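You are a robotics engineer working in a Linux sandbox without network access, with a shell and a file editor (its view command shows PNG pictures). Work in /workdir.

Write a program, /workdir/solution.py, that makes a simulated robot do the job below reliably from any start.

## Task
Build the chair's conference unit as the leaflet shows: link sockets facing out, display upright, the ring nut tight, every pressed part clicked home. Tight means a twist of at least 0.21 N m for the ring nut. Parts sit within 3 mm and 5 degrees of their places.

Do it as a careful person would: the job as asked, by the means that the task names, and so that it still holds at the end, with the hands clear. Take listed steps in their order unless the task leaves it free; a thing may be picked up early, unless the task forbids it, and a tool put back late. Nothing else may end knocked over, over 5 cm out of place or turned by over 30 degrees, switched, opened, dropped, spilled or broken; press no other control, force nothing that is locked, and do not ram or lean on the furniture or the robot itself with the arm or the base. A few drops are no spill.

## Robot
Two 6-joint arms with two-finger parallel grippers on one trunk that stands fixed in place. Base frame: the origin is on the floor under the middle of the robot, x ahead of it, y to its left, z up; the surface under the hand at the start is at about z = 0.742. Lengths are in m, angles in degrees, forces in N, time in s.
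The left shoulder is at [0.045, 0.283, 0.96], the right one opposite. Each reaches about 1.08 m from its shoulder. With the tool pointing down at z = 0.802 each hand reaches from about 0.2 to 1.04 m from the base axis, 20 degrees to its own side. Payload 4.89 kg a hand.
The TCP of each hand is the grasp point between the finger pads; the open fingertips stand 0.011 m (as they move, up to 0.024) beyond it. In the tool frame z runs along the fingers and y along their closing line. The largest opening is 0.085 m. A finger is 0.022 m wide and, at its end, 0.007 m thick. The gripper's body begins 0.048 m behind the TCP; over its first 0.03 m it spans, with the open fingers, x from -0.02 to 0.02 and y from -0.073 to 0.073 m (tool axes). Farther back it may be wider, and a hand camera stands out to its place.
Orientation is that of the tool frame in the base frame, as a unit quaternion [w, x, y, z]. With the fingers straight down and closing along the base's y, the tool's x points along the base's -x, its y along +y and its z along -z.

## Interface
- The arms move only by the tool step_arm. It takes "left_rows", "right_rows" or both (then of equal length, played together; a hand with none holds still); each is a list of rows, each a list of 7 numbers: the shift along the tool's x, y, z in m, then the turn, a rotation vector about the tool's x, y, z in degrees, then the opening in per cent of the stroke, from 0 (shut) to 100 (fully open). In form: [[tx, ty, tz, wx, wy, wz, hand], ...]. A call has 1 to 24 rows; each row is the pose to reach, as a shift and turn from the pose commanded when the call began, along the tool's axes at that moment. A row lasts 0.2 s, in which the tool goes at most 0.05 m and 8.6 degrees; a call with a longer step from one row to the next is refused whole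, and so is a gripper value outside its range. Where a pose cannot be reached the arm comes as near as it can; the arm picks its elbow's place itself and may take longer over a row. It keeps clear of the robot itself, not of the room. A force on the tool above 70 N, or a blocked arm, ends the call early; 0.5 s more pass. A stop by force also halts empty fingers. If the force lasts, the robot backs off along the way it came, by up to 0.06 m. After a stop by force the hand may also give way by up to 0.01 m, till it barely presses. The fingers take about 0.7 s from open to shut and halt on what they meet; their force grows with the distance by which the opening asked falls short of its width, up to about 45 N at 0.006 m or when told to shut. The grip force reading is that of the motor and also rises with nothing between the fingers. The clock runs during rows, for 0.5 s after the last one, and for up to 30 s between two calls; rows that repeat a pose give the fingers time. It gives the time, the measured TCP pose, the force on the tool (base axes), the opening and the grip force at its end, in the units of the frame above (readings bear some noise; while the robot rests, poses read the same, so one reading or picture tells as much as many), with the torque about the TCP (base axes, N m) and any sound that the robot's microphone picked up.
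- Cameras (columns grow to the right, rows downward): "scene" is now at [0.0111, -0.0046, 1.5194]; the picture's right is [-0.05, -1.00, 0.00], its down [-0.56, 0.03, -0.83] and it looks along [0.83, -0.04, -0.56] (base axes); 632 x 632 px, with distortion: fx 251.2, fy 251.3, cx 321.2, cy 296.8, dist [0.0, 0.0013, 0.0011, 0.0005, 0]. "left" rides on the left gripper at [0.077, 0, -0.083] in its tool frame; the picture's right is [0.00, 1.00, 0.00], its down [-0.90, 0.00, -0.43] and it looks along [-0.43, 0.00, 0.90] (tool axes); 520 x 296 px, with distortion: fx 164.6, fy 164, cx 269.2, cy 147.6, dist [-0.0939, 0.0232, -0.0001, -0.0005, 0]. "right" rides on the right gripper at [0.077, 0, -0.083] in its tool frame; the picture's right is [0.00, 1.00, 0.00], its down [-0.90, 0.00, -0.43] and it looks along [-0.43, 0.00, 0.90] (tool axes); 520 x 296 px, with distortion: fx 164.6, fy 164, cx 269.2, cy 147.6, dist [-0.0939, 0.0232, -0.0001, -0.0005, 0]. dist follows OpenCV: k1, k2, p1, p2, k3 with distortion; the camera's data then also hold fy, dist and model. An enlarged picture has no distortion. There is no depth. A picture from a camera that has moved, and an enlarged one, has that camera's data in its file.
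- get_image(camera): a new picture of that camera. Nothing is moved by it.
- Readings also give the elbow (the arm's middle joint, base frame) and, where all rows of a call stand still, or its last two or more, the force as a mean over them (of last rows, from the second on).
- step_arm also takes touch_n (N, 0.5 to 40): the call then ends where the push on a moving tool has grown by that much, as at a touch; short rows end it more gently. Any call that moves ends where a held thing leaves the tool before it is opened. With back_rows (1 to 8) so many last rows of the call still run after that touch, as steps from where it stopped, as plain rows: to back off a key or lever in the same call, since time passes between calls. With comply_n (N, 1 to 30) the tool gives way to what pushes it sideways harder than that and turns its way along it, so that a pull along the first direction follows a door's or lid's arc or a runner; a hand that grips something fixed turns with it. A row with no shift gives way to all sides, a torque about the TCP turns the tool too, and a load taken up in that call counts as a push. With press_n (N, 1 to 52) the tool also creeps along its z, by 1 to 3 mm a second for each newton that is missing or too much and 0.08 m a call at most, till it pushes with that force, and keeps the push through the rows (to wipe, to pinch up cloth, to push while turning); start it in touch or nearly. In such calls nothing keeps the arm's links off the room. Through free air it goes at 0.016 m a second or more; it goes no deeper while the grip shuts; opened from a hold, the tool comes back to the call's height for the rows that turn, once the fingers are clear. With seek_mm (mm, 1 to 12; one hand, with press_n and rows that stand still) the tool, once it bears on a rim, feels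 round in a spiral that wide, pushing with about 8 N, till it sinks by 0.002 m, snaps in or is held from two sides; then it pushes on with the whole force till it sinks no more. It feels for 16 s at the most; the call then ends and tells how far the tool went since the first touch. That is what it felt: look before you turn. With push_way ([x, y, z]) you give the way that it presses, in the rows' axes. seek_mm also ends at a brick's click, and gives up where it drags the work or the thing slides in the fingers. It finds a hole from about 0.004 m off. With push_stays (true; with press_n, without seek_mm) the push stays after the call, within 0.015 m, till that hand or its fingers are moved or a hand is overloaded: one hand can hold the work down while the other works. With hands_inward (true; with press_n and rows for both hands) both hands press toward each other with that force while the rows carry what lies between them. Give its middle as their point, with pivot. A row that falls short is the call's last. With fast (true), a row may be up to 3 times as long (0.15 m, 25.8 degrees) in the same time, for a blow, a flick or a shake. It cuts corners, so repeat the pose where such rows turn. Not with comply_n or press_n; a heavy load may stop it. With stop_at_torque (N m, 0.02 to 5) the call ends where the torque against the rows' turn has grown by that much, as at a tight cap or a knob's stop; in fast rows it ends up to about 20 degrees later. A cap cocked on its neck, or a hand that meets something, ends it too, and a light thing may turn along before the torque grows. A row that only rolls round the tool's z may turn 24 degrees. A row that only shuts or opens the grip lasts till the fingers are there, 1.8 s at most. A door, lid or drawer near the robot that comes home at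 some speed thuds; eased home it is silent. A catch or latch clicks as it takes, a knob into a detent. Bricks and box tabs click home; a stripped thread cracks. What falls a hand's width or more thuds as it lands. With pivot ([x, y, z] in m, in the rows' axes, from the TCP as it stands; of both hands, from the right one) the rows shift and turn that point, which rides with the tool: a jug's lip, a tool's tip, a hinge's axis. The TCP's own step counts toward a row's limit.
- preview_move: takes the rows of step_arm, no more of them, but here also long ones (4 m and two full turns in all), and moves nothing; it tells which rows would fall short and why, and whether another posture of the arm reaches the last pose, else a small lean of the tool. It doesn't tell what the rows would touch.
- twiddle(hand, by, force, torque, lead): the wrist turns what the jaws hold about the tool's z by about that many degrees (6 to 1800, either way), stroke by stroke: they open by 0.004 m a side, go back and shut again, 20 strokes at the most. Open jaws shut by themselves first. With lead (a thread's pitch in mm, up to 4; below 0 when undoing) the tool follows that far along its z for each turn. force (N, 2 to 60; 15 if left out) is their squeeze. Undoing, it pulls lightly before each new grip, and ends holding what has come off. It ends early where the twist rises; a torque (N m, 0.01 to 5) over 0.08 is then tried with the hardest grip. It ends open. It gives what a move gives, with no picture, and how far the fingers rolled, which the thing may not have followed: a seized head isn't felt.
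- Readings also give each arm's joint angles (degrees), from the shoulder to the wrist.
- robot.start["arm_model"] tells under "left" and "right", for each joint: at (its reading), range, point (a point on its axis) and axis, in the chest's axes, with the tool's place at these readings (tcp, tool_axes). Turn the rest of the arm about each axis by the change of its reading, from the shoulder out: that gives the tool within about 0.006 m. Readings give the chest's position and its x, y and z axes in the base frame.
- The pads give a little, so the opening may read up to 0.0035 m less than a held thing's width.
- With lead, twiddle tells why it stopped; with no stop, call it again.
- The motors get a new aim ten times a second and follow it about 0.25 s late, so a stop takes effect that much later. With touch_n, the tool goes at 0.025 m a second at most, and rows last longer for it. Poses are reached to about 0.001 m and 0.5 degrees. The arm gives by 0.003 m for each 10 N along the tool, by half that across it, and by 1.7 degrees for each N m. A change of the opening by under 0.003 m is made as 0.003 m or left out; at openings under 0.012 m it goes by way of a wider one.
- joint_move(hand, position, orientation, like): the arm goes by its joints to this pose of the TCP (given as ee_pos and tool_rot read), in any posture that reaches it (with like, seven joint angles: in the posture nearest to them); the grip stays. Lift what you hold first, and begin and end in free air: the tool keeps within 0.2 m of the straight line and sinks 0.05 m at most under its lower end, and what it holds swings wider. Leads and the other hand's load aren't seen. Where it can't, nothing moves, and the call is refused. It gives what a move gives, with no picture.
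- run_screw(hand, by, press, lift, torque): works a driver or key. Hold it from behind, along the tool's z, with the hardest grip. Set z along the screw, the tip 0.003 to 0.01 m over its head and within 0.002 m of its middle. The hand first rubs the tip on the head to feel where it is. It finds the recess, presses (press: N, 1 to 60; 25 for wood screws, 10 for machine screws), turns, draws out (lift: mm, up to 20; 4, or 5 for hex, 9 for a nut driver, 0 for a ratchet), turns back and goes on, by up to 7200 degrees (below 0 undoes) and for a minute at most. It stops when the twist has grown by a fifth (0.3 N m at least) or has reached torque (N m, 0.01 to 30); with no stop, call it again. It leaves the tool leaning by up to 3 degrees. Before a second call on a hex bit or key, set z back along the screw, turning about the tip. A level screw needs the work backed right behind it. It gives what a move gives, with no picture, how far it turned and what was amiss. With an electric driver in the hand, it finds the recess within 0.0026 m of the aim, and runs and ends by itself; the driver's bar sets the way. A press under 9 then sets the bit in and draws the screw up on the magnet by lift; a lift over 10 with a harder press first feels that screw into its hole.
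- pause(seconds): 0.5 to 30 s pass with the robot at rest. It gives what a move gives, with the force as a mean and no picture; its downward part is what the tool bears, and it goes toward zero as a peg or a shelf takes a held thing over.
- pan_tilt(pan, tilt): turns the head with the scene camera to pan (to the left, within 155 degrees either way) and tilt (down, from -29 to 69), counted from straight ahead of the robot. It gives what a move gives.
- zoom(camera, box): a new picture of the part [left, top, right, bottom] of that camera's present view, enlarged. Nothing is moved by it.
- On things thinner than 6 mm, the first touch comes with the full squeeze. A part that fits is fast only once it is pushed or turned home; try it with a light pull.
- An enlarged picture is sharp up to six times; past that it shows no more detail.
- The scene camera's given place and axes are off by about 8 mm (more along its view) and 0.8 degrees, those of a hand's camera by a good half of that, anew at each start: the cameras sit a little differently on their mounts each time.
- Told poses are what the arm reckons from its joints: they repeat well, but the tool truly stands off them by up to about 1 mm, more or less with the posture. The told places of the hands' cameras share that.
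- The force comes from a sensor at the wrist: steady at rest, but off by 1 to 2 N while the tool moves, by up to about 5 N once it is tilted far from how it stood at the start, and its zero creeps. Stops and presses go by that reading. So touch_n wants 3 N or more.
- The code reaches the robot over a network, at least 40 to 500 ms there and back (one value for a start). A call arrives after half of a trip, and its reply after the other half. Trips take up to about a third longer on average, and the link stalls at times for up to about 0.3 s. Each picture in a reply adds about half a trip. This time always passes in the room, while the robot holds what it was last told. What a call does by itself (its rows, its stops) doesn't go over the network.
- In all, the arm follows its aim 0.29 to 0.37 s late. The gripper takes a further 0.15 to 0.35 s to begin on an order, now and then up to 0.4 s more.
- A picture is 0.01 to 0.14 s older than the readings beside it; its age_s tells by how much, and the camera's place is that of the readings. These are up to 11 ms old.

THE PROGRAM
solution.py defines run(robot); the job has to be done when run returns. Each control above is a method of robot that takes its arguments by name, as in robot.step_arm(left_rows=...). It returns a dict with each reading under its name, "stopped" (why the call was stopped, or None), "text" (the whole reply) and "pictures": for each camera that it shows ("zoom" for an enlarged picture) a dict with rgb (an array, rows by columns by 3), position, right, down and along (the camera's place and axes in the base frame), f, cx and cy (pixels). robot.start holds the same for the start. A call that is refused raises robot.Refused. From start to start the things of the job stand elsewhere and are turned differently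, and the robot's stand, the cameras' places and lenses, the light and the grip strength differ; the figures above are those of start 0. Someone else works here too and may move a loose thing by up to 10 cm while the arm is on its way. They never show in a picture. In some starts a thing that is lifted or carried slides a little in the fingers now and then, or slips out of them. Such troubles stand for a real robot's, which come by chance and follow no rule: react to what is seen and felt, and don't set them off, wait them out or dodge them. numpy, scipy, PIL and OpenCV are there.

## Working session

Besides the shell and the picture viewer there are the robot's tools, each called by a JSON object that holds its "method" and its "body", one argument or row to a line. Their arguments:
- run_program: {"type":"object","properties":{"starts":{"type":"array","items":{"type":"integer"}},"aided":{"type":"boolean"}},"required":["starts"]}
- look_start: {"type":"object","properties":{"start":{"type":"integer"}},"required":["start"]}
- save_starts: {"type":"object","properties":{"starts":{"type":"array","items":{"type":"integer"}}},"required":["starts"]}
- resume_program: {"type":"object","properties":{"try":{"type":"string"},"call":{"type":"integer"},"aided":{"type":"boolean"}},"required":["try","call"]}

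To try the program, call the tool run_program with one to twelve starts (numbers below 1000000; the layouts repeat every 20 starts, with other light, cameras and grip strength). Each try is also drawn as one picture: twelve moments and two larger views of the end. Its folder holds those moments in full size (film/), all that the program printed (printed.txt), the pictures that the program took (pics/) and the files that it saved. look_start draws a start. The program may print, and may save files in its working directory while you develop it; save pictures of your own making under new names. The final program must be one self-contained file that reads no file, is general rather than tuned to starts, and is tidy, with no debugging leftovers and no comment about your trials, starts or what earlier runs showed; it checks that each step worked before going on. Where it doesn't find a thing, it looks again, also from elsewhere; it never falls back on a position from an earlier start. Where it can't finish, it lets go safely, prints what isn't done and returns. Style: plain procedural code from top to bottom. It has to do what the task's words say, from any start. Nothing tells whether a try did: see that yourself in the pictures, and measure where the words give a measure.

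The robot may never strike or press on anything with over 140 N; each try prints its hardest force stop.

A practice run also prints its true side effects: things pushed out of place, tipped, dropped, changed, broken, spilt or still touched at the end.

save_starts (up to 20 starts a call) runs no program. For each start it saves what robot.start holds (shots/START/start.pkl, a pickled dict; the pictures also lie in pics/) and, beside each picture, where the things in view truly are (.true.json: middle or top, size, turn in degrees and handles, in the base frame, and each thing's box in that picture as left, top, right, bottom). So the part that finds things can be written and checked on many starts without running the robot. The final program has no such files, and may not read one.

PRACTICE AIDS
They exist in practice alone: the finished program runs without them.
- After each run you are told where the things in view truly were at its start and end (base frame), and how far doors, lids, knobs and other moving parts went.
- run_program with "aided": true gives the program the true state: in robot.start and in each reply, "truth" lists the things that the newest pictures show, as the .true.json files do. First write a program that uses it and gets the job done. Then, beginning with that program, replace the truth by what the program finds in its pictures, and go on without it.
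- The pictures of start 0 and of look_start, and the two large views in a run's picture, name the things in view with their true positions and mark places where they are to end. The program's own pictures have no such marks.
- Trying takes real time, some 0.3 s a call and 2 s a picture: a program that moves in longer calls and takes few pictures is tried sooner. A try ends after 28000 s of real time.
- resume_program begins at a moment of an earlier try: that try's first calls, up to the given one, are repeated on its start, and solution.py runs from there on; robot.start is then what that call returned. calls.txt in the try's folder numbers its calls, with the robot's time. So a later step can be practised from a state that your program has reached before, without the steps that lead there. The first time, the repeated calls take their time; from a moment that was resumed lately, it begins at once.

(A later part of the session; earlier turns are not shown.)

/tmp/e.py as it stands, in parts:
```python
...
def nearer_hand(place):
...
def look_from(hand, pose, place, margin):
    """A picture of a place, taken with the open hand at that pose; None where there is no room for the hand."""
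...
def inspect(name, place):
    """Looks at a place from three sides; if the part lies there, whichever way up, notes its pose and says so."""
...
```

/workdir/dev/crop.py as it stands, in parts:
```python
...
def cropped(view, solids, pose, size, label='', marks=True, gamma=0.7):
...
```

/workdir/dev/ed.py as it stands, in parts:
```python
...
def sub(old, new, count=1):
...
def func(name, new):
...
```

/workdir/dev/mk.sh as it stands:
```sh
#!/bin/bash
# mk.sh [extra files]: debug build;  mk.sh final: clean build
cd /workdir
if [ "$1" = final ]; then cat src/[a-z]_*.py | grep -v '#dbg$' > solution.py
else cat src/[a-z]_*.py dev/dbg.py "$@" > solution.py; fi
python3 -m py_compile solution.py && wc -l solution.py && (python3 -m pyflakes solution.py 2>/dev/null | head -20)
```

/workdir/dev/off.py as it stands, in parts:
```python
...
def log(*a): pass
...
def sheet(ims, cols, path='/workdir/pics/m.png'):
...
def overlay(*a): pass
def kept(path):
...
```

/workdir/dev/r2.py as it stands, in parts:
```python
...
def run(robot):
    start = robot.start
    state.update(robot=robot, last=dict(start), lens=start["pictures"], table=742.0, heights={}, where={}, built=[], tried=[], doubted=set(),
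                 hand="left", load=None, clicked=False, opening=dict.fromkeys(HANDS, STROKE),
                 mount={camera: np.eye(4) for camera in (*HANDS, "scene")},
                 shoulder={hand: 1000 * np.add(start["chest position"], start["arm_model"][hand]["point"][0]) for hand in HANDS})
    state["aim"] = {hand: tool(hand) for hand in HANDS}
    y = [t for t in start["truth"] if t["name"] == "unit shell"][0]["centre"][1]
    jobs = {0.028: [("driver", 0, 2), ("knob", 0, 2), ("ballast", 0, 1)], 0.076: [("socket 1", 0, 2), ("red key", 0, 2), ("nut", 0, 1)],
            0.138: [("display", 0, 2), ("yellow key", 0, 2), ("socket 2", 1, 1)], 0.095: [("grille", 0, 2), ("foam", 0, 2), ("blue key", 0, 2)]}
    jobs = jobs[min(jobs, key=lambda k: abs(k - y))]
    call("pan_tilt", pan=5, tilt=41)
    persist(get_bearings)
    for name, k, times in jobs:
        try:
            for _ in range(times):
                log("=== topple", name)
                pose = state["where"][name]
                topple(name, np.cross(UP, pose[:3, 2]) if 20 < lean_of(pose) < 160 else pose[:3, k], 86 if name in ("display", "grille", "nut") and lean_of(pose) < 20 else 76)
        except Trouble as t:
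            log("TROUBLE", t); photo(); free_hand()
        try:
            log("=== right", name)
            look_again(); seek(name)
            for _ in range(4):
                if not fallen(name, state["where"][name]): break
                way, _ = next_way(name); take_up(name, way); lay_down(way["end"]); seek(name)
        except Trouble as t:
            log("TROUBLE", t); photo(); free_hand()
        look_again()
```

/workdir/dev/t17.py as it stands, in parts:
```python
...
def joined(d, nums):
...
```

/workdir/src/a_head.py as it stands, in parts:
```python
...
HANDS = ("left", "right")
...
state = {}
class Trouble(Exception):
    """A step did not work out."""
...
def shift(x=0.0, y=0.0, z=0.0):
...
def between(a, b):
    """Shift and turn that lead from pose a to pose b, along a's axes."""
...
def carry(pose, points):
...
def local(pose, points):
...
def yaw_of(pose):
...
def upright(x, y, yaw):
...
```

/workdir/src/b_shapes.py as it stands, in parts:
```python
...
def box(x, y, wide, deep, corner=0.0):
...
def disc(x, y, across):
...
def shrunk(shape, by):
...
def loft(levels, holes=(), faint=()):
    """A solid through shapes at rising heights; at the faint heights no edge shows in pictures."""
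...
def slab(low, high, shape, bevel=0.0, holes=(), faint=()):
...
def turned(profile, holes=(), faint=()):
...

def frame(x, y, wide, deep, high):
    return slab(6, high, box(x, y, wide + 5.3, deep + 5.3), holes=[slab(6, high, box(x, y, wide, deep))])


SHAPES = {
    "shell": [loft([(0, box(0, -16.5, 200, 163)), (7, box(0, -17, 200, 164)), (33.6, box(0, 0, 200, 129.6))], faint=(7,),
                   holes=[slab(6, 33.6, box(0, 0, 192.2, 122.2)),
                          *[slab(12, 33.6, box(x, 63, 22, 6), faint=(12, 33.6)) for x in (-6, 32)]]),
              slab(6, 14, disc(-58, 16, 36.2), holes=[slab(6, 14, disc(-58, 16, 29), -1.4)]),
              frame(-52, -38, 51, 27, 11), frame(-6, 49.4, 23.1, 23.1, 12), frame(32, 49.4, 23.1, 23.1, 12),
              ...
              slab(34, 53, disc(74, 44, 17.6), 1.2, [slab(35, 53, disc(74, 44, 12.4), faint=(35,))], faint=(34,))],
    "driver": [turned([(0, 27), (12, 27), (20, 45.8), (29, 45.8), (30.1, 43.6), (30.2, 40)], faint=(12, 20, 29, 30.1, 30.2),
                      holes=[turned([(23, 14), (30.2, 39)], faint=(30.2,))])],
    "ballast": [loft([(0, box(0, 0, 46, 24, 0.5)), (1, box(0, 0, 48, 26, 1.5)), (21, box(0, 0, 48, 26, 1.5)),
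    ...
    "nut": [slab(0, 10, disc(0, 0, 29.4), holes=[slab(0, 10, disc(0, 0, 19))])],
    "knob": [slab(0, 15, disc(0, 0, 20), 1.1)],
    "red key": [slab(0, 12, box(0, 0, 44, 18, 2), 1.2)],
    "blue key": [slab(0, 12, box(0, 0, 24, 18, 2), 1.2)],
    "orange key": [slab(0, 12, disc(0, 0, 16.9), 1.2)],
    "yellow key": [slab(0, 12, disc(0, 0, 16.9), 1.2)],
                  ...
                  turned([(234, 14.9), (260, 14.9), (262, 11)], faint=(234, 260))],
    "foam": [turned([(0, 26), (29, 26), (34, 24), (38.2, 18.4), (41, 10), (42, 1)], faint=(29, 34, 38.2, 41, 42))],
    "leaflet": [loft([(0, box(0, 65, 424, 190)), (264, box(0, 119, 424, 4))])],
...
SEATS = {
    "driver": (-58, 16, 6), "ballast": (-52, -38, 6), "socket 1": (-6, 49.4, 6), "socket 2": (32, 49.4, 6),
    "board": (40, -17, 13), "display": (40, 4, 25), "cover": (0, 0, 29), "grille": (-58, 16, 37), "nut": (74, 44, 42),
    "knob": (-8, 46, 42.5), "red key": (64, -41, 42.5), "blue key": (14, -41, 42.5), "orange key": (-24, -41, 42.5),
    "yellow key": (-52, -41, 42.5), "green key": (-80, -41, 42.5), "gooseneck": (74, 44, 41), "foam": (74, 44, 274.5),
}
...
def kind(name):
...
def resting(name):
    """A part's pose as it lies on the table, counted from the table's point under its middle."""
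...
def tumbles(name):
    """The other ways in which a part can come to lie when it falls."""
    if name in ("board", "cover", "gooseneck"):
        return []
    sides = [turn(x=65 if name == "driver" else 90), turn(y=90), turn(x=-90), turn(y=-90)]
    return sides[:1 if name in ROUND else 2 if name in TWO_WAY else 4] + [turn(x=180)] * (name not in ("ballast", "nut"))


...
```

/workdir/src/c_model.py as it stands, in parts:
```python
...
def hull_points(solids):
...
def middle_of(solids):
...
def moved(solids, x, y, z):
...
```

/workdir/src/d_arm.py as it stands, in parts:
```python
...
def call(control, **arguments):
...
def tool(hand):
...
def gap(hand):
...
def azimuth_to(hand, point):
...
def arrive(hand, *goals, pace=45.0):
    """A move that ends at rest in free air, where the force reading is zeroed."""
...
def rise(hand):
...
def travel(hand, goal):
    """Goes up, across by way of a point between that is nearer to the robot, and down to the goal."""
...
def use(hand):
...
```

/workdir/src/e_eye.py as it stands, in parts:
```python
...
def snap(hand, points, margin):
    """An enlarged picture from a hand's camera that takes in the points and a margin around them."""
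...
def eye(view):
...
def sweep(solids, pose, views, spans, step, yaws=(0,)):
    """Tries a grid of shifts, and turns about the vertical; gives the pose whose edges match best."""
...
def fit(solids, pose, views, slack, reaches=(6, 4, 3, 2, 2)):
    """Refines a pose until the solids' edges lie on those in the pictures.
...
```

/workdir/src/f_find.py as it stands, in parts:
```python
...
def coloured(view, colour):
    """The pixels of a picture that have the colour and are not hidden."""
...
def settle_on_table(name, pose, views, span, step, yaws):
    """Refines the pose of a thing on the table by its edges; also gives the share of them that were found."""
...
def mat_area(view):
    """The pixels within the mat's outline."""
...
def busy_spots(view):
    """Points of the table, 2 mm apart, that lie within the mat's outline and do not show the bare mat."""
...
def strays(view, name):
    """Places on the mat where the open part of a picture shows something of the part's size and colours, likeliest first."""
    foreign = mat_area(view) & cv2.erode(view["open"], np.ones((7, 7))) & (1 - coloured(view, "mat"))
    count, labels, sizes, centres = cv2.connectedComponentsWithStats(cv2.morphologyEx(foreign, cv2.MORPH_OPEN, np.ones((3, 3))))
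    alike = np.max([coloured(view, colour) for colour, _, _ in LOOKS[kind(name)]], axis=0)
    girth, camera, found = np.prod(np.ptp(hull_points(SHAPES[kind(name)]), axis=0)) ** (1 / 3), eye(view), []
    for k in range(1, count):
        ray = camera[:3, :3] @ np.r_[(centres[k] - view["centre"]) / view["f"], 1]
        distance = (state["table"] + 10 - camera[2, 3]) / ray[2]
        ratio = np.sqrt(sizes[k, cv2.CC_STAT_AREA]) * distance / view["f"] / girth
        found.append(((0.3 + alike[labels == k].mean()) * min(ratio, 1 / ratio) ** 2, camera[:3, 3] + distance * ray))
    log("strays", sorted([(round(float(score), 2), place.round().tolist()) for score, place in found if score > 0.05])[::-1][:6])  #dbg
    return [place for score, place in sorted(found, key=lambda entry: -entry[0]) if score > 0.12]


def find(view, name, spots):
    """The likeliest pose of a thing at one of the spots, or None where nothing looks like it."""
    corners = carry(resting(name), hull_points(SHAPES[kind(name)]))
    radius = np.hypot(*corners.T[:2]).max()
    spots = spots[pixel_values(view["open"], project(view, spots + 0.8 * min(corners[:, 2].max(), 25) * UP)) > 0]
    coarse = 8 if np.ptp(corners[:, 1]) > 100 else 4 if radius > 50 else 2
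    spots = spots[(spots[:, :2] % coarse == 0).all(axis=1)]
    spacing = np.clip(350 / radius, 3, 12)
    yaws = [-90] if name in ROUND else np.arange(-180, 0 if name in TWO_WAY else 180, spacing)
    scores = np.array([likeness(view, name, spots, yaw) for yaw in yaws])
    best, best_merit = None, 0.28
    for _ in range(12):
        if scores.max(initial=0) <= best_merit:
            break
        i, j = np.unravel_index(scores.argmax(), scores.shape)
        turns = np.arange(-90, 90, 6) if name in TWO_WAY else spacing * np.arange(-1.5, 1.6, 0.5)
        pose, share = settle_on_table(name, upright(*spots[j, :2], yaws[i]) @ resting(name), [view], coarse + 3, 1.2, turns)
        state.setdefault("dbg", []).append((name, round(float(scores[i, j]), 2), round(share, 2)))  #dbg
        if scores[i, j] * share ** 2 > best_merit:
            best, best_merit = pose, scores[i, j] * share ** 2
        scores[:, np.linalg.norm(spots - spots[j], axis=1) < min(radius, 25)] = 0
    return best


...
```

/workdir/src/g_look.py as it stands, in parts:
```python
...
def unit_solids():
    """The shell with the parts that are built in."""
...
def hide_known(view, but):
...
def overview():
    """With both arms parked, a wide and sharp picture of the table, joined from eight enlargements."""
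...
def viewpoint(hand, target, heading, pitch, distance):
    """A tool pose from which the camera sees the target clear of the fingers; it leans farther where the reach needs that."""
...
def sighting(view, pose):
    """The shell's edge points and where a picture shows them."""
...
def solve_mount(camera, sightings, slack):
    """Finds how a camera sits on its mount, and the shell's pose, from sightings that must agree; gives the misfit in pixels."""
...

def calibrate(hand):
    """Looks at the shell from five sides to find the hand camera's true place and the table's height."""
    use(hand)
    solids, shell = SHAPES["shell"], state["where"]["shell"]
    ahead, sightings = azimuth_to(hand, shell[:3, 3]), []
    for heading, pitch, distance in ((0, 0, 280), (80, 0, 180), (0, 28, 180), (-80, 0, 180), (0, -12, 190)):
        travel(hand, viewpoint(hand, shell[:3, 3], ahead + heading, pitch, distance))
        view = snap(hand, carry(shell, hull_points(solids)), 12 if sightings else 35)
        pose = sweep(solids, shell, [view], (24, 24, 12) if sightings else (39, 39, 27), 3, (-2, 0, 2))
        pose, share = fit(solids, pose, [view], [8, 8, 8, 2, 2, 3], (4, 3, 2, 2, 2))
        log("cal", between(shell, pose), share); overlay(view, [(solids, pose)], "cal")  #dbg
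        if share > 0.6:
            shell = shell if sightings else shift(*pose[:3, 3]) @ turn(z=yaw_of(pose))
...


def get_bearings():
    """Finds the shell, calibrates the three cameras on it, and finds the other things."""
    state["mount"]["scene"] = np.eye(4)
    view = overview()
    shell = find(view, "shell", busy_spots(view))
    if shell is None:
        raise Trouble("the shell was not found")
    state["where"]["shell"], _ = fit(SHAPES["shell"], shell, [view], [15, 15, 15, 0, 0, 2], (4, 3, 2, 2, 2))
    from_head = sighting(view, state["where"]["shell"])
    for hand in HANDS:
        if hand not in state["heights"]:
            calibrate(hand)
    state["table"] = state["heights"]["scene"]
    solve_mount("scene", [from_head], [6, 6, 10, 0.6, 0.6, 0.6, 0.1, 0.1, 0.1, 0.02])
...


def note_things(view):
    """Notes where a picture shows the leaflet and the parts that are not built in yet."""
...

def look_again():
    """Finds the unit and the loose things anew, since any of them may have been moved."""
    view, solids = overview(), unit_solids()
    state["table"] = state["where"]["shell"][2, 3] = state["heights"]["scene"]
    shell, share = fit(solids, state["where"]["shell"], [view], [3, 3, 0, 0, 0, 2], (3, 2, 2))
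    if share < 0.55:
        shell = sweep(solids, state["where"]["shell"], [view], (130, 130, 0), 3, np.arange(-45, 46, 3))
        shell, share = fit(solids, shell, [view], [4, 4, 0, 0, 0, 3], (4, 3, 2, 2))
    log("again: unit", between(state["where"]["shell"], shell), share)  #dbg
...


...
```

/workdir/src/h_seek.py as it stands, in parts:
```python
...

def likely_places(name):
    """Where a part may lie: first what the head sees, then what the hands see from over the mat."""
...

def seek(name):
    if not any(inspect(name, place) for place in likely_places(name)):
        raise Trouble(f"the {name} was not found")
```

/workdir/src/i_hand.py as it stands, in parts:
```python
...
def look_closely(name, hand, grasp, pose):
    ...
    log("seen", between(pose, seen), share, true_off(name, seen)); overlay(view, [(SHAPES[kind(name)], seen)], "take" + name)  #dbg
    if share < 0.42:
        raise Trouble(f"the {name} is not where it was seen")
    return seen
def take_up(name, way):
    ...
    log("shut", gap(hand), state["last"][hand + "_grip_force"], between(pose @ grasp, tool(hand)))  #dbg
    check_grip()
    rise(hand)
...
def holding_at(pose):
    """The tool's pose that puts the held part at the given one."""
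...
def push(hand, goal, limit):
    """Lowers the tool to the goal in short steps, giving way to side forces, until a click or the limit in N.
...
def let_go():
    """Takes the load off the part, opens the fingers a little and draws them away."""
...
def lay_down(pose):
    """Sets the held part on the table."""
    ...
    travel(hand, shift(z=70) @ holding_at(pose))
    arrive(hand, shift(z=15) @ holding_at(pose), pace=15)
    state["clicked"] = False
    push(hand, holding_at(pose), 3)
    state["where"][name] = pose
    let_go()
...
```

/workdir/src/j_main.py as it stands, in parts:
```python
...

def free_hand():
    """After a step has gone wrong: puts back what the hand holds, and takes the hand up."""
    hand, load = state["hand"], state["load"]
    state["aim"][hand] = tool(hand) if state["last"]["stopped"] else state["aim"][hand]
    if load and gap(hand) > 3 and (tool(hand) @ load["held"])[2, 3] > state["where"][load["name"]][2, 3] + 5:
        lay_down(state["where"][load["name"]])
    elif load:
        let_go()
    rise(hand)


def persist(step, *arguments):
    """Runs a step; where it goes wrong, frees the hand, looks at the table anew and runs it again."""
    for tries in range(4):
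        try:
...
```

View /workdir/pics/m_driver.png

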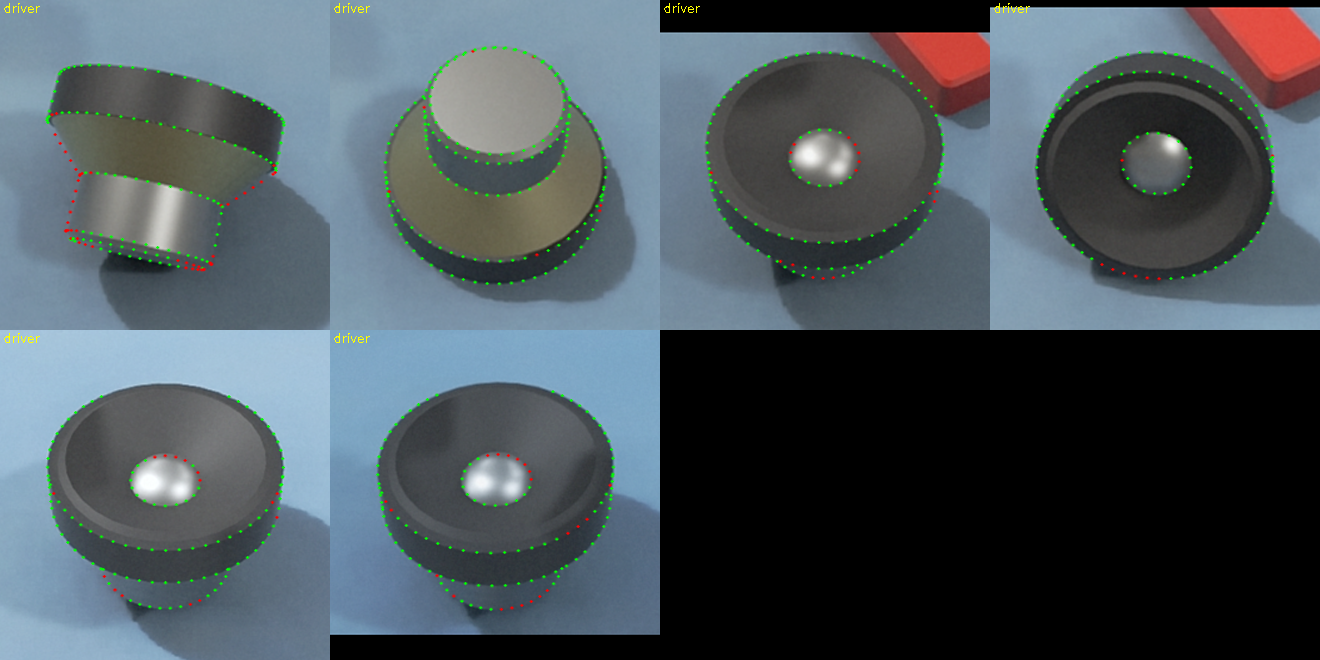

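```bash
cd /workdir && export OMP_NUM_THREADS=1 OPENBLAS_NUM_THREADS=1 && cp -r src old/src_018 && python3 - <<'E'
exec(open('dev/ed.py').read())
sub('''    "driver": [turned([(0, 27), (12, 27), (20, 45.8), (29, 45.8), (30.1, 43.6), (30.2, 40)], faint=(12, 20, 29, 30.1, 30.2),
                      holes=[turned([(23, 14), (30.2, 39)], faint=(30.2,))])],''',
'''    "driver": [turned([(0, 25.8), (1.2, 28.1), (11.8, 28.1), (20.6, 45.8), (29.6, 45.8), (30.5, 43.6)], faint=(30.5,),
                      holes=[turned([(23.6, 13.8), (30.5, 40)], faint=(30.5,))])],''')
sub('''def frame(x, y''', '''def cap(high, shape, bore):
    """A bevelled key with a hole in its underside."""
    return slab(0, high, shape, 1.2, [loft([(0, shrunk(bore, -1)), (1, bore), (7, bore)], faint=(7,))])


def frame(x, y''')
sub('[slab(0, 15, disc(0, 0, 20), 1.1)]', '[cap(15, disc(0, 0, 20), disc(0, 0, 6.2))]')
sub('[slab(0, 12, box(0, 0, 44, 18, 2), 1.2)]', '[cap(12, box(0, 0, 44, 18, 2), box(0, 0, 32.5, 7.4))]')
sub('[slab(0, 12, box(0, 0, 24, 18, 2), 1.2)]', '[cap(12, box(0, 0, 24, 18, 2), box(0, 0, 12.4, 7.4))]')
sub('[slab(0, 12, disc(0, 0, 16.9), 1.2)]', '[cap(12, disc(0, 0, 16.9), disc(0, 0, 8.2))]', 3)
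sub('''    "foam": [turned([(0, 26), (29, 26), (34, 24), (38.2, 18.4), (41, 10), (42, 1)], faint=(29, 34, 38.2, 41, 42))],''',
'''    "foam": [turned([(0, 26), (29, 26), (34, 24), (38.2, 18.4), (41, 10), (42, 1)], faint=(29, 34, 38.2, 41, 42),
                    holes=[turned([(0, 18.5), (1.7, 15.2), (28, 15.2)], faint=(0, 28))])],''')
sub('(name not in ("ballast", "nut"))', '(name not in ("ballast", "nut", "foam"))')
sub('''        pose, share = settle_on_table(name, upright(*spots[j, :2], yaws[i]) @ resting(name), [view], coarse + 3, 1.2, turns)
''', '''        pose = upright(*spots[j, :2], yaws[i]) @ resting(name)
        if name in ("shell", "cover"):
            pose = sweep(SHAPES[name], pose, [view], (30, 30, 0), 3, np.arange(-15, 16, 2.5))
        pose, share = settle_on_table(name, pose, [view], coarse + 3, 1.2, turns)
''')
E
cat > dev/t19.py <<'E'
# finder regression on kept overviews
exec(open('/workdir/dev/t17.py').read().split("if __name__")[0])
import time
def log_things(v): pass
for path in sys.argv[1:]:
    view, items, truth = kept(path); old = dict(state['where']); view['open'][2:-2, 2:-2] = 1; t0 = time.time()
    if not state['built']:
        p = find(view, 'shell', busy_spots(view)); d = state.pop('dbg')
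        print(path[5:], 'shell', None if p is None else between(old['shell'], p)[[0, 1, 5]], d[:3], end=' ')
    else: print(path[5:], end=' ')
    note_things(view); d = state.pop('dbg')
    m = {}
    for n, sc, sh in d: m[n] = max(m.get(n, 0), round(sc * sh * sh, 2))
    print('miss', [n for n in SEATS if n not in state['where'] and n not in state['built']], 'diff', [n for n in old if n in state['where'] and 'socket' not in n and np.linalg.norm((old[n] - state['where'][n])[:3, 3]) > 4], sorted(m.items(), key=lambda e: e[1])[:2], 'drv', m.get('driver'), '%.0fs' % (time.time() - t0), flush=True)
E
python3 dev/t17.py | head -6; L=$(for d in runs/017*; do ls $d/v_*things.pkl | head -1; done); (python3 dev/t19.py $(echo "$L" | head -6) & python3 dev/t19.py $(echo "$L" | tail -n +7); wait)
```

```text
[[ -0.21   0.98  -0.   936.55]
 [ -0.98  -0.21  -0.   199.26]
 [ -0.     0.     1.   742.  ]
 [  0.     0.     0.     1.  ]] [('shell', 0.87, 0.6), ('shell', 0.55, 0.34), ('shell', 0.54, 0.39), ('shell', 0.52, 0.61), ('shell', 0.5, 0.39), ('shell', 0.49, 0.33), ('shell', 0.49, 0.22), ('shell', 0.44, 0.24), ('shell', 0.44, 0.15), ('shell', 0.43, 0.18), ('shell', 0.43, 0.59), ('shell', 0.43, 0.18)]
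0.8668252080856124 -99 [920. 200. 742.]
(965, 2441, 3)
017_start71/v_0040_things.pkl shell [0.01 0.   0.08] [('shell', 1.0, 0.84), ('shell', 0.84, 0.49), ('shell', 0.72, 0.44)] miss [] diff [] [('red key', 0.64), ('blue key', 0.67)] drv 0.9 7s
017_start61/v_0040_things.pkl shell [ 0.   -0.01  0.11] [('shell', 1.0, 0.84), ('shell', 1.0, 0.84), ('shell', 0.84, 0.41)] miss [] diff [] [('red key', 0.48), ('ballast', 0.67)] drv 0.76 7s
017_start72/v_0040_things.pkl shell [ 0.03 -0.07  0.14] [('shell', 1.0, 0.85), ('shell', 0.95, 0.85)] miss [] diff [] [('grille', 0.58), ('red key', 0.64)] drv 0.9 6s
017_start62/v_0036_things.pkl shell [-0.66  1.21  0.71] [('shell', 1.0, 0.81), ('shell', 0.78, 0.44)] miss [] diff [] [('blue key', 0.56), ('red key', 0.59)] drv 0.81 8s
017_start75/v_0040_things.pkl shell [-0.08  0.03 -0.24] [('shell', 0.87, 0.88)] miss [] diff [] [('red key', 0.61), ('leaflet', 0.67)] drv 0.83 6s
017_start64/v_0039_things.pkl shell [-0.01  0.01  0.07] [('shell', 0.65, 0.84), ('shell', 0.48, 0.42)] miss [] diff [] [('leaflet', 0.34), ('ballast', 0.55)] drv 0.77 9s
017_start65/v_0040_things.pkl shell [-0.05 -0.03 -0.19] [('shell', 1.0, 0.86)] miss [] diff [] [('ballast', 0.53), ('red key', 0.59)] drv 0.72 7s
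017_start66/v_0040_things.pkl shell [ 0.    0.02 -0.13] [('shell', 1.0, 0.89), ('shell', 0.85, 0.42), ('shell', 0.8, 0.88)] miss [] diff [] [('red key', 0.62), ('grille', 0.64)] drv 0.76 7s
017_start69/v_0039_things.pkl shell [-0.03 -0.02  0.11] [('shell', 1.0, 0.86)] miss [] diff [] [('leaflet', 0.45), ('red key', 0.55)] drv 0.71 5sls: cannot access 'runs/017_start68/v_*things.pkl': No such file or directory
ls: cannot access 'runs/017_start76/v_*things.pkl': No such file or directory
ls: cannot access 'runs/017_start78/v_*things.pkl': No such file or directory
```

```bash
cd /workdir && export OMP_NUM_THREADS=1 OPENBLAS_NUM_THREADS=1 && cat > dev/t20.py <<'E'
exec(open('/workdir/dev/t17.py').read().split("if __name__")[0]); exec(open('/workdir/dev/crop.py').read().split("if __name__")[0].split("\n", 2)[2])
state.update(table=742., mount={c: np.eye(4) for c in ('left', 'right', 'scene')}, where={}, built=[])
ims = []
for nums in (range(5, 13), range(35, 43)):
    v = joined('runs/018_start82', nums)
    p = find(v, 'shell', busy_spots(v)); print(state.pop('dbg')[:3])
    q, s = fit(SHAPES["shell"], p, [v], [15, 15, 15, 0, 0, 2], (4, 3, 2, 2, 2)); print(between(p, q), s, q[:3, 3], yaw_of(q))
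    ims.append(cropped(v, SHAPES['shell'], q, 700))
sheet(ims, 2)
E
python3 dev/t20.py
```

```text
[('shell', 1.0, 0.6), ('shell', 0.89, 0.38), ('shell', 0.62, 0.36)]
[  8.94 -29.17  24.24   0.     0.     1.42] 0.7887323943661971 [875.65 139.38 766.24] -101.12337681907029
[('shell', 0.87, 0.6), ('shell', 0.55, 0.34), ('shell', 0.54, 0.39)]
[  7.75 -23.92  19.95   0.     0.    -0.25] 0.6983977379830348 [911.53 196.78 761.95] -102.54224774924484
```

View /workdir/pics/m.png

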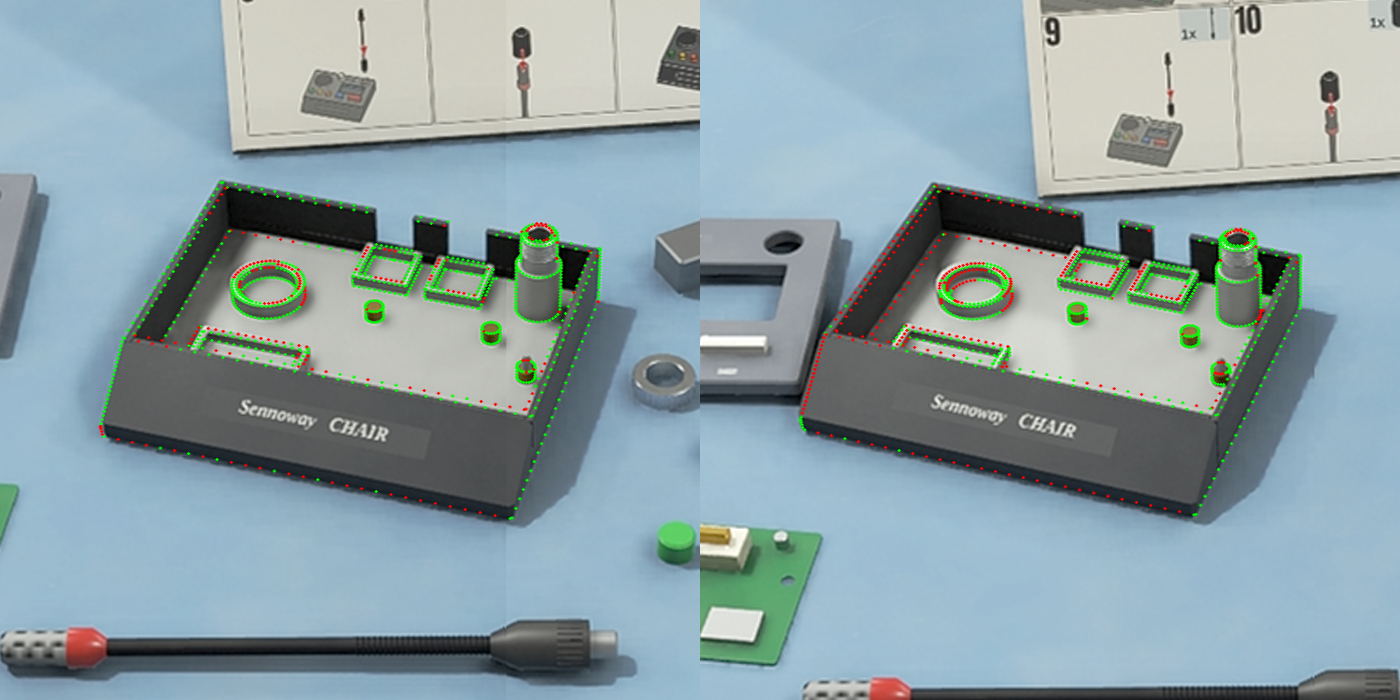

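```bash
cd /workdir && export OMP_NUM_THREADS=1 OPENBLAS_NUM_THREADS=1 && python3 - <<'E'
exec(open('/workdir/dev/off.py').read())
for d in sorted(glob.glob('runs/01[4-8]*')):
    f = sorted(glob.glob(d + '/v_*things.pkl'))
    if not f: continue
    try: view, items, truth = kept(f[0])
    except Exception as e: continue
    p = state['where']['shell'][:3, 3]; seen = local(eye(view), p); ray = view['told'][:3, :3] @ seen; o = view['told'][:3, 3]
    q = o + ray * (742 - o[2]) / ray[2]
    first = [l for l in open(d + '/log.txt') if ' cal ' in l][0]
    print(d[5:], (p - q).round(0), first[12:45].strip(), between(np.eye(4), state['mount']['scene']).round(1))
E
```

```text
014_start41 [ 6. 18.  0.] cal [-22.78  -5.54   1.07  -0.32 [-6.9 -2.   4.5  0.2 -0.5  0.2]
014_start42 [-37.  -1.  -1.] cal [ 10.07 -27.76 -10.     0.26 [  2.8   9.3 -17.4  -0.7  -0.3  -0.6]
014_start47 [ 14. -10.  -1.] cal [13.38 -4.7   9.4  -0.32 -0.1 [ 6.7 -2.7 -7.5  0.3  0.4 -0.1]
014_start52 [ 8.  1. -2.] cal [ -5.28   9.48 -13.86  -0.62 [ 0.3 -2.2 14.9  0.1 -0.  -0.2]
015_start0 [ -2. -12.  -0.] cal [14.07 -1.79 10.02 -0.69 -0.1 [ 4.2  1.  -4.3 -0.1  0.4  0. ]
015_start41 [ 6. 18.  0.] cal [-22.76  -5.53   1.13  -0.36 [-6.6 -2.   4.2  0.2 -0.5  0.2]
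015_start43 [-14.  -9.   0.] cal [  7.94 -11.43   6.22   0.08 [ 1.6  3.5 -2.6 -0.3  0.3  0.2]
015_start44 [ 9.  5. -0.] cal [-0.21  4.15 -0.7  -0.26 -0.1 [-2.1 -2.4  5.8  0.2 -0.1  0.1]
015_start45 [-9. 12. -1.] cal [ -4.35 -16.24  15.87   0.51 [-2.   2.3 -9.5 -0.2 -0.6 -0.5]
015_start47 [ 15. -10.  -0.] cal [13.39 -4.82  9.46 -0.34 -0.1 [ 6.3 -2.8 -7.4  0.3  0.5  0. ]
015_start50 [-15.  -9.   0.] cal [ 13.82  -5.63 -10.46   0.19 [ 0.8  3.6 -0.9 -0.3  0.4  0.4]
015_start52 [ 8.  1. -2.] cal [ -5.18   9.39 -14.11  -0.63 [ 0.6 -2.1 14.6  0.1 -0.1 -0.2]
017_start61 [11.  2. -0.] cal [ 1.74  7.69  6.   -0.34 -0.2 [-2.8 -2.6  2.4  0.2  0.1  0.5]
017_start62 [-44.   1.  -0.] cal [  2.38 -32.29  -5.56  -0.29 [  5.2  10.2 -10.   -0.9  -0.5  -1.3]
017_start64 [ 7. -3. -0.] cal [ 4.9  -3.44  0.74 -0.82 -0.1 [ 0.6 -1.2 -7.2  0.1  0.2  0.2]
017_start65 [-14. -20.   0.] cal [ 20.9  -12.33  -3.72  -0.83 [ 9.1  4.1 -6.7 -0.3  0.4 -0.6]
017_start66 [  6. -15.  -1.] cal [13.7   6.2  -0.63 -0.32 -0.1 [ 6.4 -1.  -1.1  0.1  0.4 -0.3]
017_start69 [11. -2.  0.] cal [ 4.46 -1.48  7.01 -0.13  0.0 [-1.6 -2.2 -7.   0.3  0.2  0.4]
017_start71 [11.  8. -0.] cal [-9.22  2.82 -2.09 -0.79 -0.1 [-2.3 -2.6 -2.2  0.2 -0.2 -0. ]
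017_start72 [ 35. -12.  -1.] cal [11.38 25.12 12.77 -0.28 -0.4 [ 1.7 -7.5  7.5  0.7  0.6  0.6]
017_start75 [-6. -7. -1.] cal [ 10.25 -10.11   2.61  -0.92 [ 4.9  1.7 -5.2 -0.1  0.1 -0.6]
018_start80 [ 26. -23.   1.] cal [16.81 21.15  8.73 -0.61 -0.0 [ 7.9 -6.5 -0.3  0.6  0.8  0. ]
018_start81 [-7. -8.  1.] cal [ 5.73  8.01 -6.72  0.18  0.0 [-1.9  1.4  8.7 -0.1  0.4  0.8]
018_start85 [-31.  -6.   0.] cal [  2.45  -8.61 -18.18  -0.49 [ 0.1  7.7  3.3 -0.7  0.2  0.2]
```

```bash
cd /workdir && export OMP_NUM_THREADS=1 OPENBLAS_NUM_THREADS=1 && python3 - <<'E'
exec(open('dev/ed.py').read())
sub('''    best, best_merit = None, 0.28
''', '''    best, best_merit = None, 0.15 if name in ("shell", "leaflet") else 0.28
''')
func('calibrate', '''
def trace_unit(view, slack):
    """Seeks the unit all round its last known pose."""
    solids = unit_solids()
    pose = sweep(solids, state["where"]["shell"], [view], (130, 130, 0), 3.5, np.arange(-45, 46, 3))
    pose, share = fit(solids, pose, [view], slack, (6, 4, 3, 2, 2))
    log("trace", view["camera"], between(state["where"]["shell"], pose), share); overlay(view, [(solids, pose)], "trace")  #dbg
    if share < 0.45:
        raise Trouble("the unit was not found")
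    return pose


def find_shell():
    """The shell's rough pose, as the head sees it, or else a hand from high over the mat."""
    view = overview()
    shell = find(view, "shell", busy_spots(view))
    for hand in HANDS:
        if shell is None:
            place = np.r_[state["shoulder"][hand][:2] * [1, 0.6] + [800, 0], state["table"]]
            use(hand)
            travel(hand, viewpoint(hand, place, 0, 0, 400))
            view = snap(hand, place[None], 400)
            shell = find(view, "shell", busy_spots(view))
    if shell is None:
        raise Trouble("the shell was not found")
    return shell


def calibrate(hand):
    """Looks at the shell from five sides to find the hand camera's true place, the table's height and the shell's pose."""
    use(hand)
    solids, shell = SHAPES["shell"], state["where"]["shell"]
    ahead, sightings = azimuth_to(hand, shell[:3, 3]), []
    travel(hand, viewpoint(hand, shell[:3, 3], ahead, 0, 280))
    shell = state["where"]["shell"] = trace_unit(snap(hand, carry(shell, hull_points(solids)), 80), [10, 10, 10, 0, 0, 3])
    for heading, pitch, distance in ((0, 0, 280), (80, 0, 180), (0, 28, 180), (-80, 0, 180), (0, -12, 190)):
        travel(hand, viewpoint(hand, shell[:3, 3], ahead + heading, pitch, distance))
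        view = snap(hand, carry(shell, hull_points(solids)), 12)
        pose = sweep(solids, shell, [view], (24, 24, 12), 3, (-2, 0, 2))
        pose, share = fit(solids, pose, [view], [8, 8, 8, 2, 2, 3], (4, 3, 2, 2, 2))
        log("cal", between(shell, pose), share, len(sighting(view, pose)[1])); overlay(view, [(solids, pose)], "cal")  #dbg
        if share > 0.6:
            sightings.append(sighting(view, pose))
    if len(sightings) < 4 or solve_mount(hand, sightings, [6, 6, 10, 0.6, 0.6, 0.6, 50, 50, 30, 20]) > 1.2:
        raise Trouble("the views of the shell do not agree")
    log("CAL", hand, between(np.eye(4), state["mount"][hand]), state["where"]["shell"][:3, 3], yaw_of(state["where"]["shell"]))  #dbg
    state["table"] = state["heights"][hand] = state["heights"]["scene"] = state["where"]["shell"][2, 3]
    return state["where"]["shell"]
''')
func('get_bearings', '''
def get_bearings():
    """Finds the shell, calibrates the three cameras on it, and finds the other things."""
    state["mount"] = {camera: np.eye(4) for camera in (*HANDS, "scene")}
    state["where"] = {"shell": find_shell()}
    before = calibrate("left")
    view = overview()
    from_head = sighting(view, trace_unit(view, [20, 20, 20, 0, 0, 3]))
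    if np.abs(between(before, calibrate("right"))).max() > 5:
        raise Trouble("the shell has been moved")
    solve_mount("scene", [from_head], [6, 6, 10, 0.6, 0.6, 0.6, 0.1, 0.1, 0.1, 0.02])
    note_things(view)
''')
func('look_again', '''
def look_again():
    """Finds the unit and the loose things anew, since any of them may have been moved."""
    view = overview()
    state["table"] = state["where"]["shell"][2, 3] = state["heights"]["scene"]
    state["where"]["shell"] = trace_unit(view, [4, 4, 0, 0, 0, 3])
    note_things(view)
''')
sub('''                 mount={camera: np.eye(4) for camera in (*HANDS, "scene")},
''', '')
func('check_grip', '''
def holds_something(hand):
    return gap(hand) > 3 and state["last"][hand + "_grip_force"] > 1


def check_grip():
    name, hand, width = (state["load"][key] for key in ("name", "hand", "width"))
    if not (holds_something(hand) and -3.6 < gap(hand) - width + 3 * (name == "foam") < 2):
        log("grip", gap(hand), state["last"][hand + "_grip_force"])  #dbg
        raise Trouble(f"the {name} is not rightly in the fingers")
''')
func('free_hand', '''
def free_hand():
    """After a step has gone wrong: puts back what the hand still holds, and takes the hand up."""
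    hand, load = state["hand"], state["load"]
    call("pause", seconds=1.5)
    state["aim"][hand] = tool(hand)
    if load and holds_something(hand) and (tool(hand) @ load["held"])[2, 3] > state["where"][load["name"]][2, 3] + 5:
        lay_down(state["where"][load["name"]])
    elif load and holds_something(hand):
        let_go()
    state["load"] = None
    rise(hand)
''')
sub('''    arrive(hand, shift(z=15) @ holding_at(pose), pace=15)
    state["clicked"] = False
    push(hand, holding_at(pose), 3)
''', '''    arrive(hand, shift(z=30) @ holding_at(pose), pace=15)
    state["clicked"] = False
    push(hand, holding_at(pose), 3)
''')
sub('''    foreign = mat_area(view) & cv2.erode(view["open"], np.ones((7, 7))) & (1 - coloured(view, "mat"))''',
    '''    foreign = cv2.erode(mat_area(view), np.ones((15, 15))) & cv2.erode(view["open"], np.ones((7, 7))) & (1 - coloured(view, "mat"))''')
func('likely_places', '''
def strays_near(name, place, height):
    """Places where a hand sees something like the part, from that high over a point of the table."""
    hand = nearer_hand(place)
    view = look_from(hand, viewpoint(hand, place, azimuth_to(hand, place), 0, height), place, 0.7 * height)
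    if view is None:
        return []
    hide_known(view, name)
    return strays(view, name)[:2]


def likely_places(name):
    """Where a part may lie: at and around its last place, where the head sees something, and all over the mat."""
    if name in state["where"]:
        place = carry(state["where"].pop(name), middle_of(SHAPES[kind(name)]))
        yield place
        yield from strays_near(name, place, 220)
    yield from strays(state["overview"], name)[:3]
    for y in (0, -300, 300):
        yield from strays_near(name, state["where"]["shell"][:3, 3] + [60, y, 0], 300)
''')
sub('''    if not any(inspect(name, place) for place in likely_places(name)):''', '''    places = (place for place in likely_places(name) if np.linalg.norm(place - state["shoulder"][nearer_hand(place)]) < 1130)
    if not any(inspect(name, place) for place in places):''')
sub('''    if share < 0.42:
        raise Trouble(f"the {name} is not where''', '''    if share < 0.55:
        raise Trouble(f"the {name} is not where''')
sub('for tries in range(4):', 'for tries in range(6):')
E
grep -h -B1 " seen " runs/017*/log.txt | grep -v "^--" | awk '/TAKE/{n=$4" "$5} /seen/{s=$0; sub(/.*\] 0\./,"0.",s); split(s,a," "); print a[1], n}' | sort -n | head -24 | tr '\n' ';'; dev/mk.sh
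```

```text
0.47 driver right;0.48 driver right;0.50 driver right;0.52 knob left;0.55 ballast right;0.56 ballast left;0.57 driver right;0.57 knob left;0.59 driver right;0.60 knob left;0.63 driver right;0.63 driver right;0.65 knob left;0.67 driver right;0.71 driver left;0.71 driver right;0.71 nut right;0.72 knob left;0.73 grille left;0.73 knob right;0.73 nut right;0.74 knob right;0.74 nut left;0.74 red key;1684 solution.py
```

```bash
cd /workdir && python3 - <<'E'
exec(open('dev/ed.py').read())
sub('''    if share < 0.55:
        raise Trouble(f"the {name} is not where''', '''    if share < (0.42 if kind(name) in state["doubted"] else 0.66):
        raise Trouble(f"the {name} is not where''')
E
dev/mk.sh; df -h /workdir | tail -1; du -sh runs
```

```text
1684 solution.py
/dev/vda        252G  3.5G   78G   5% /
1.9G	runs
```

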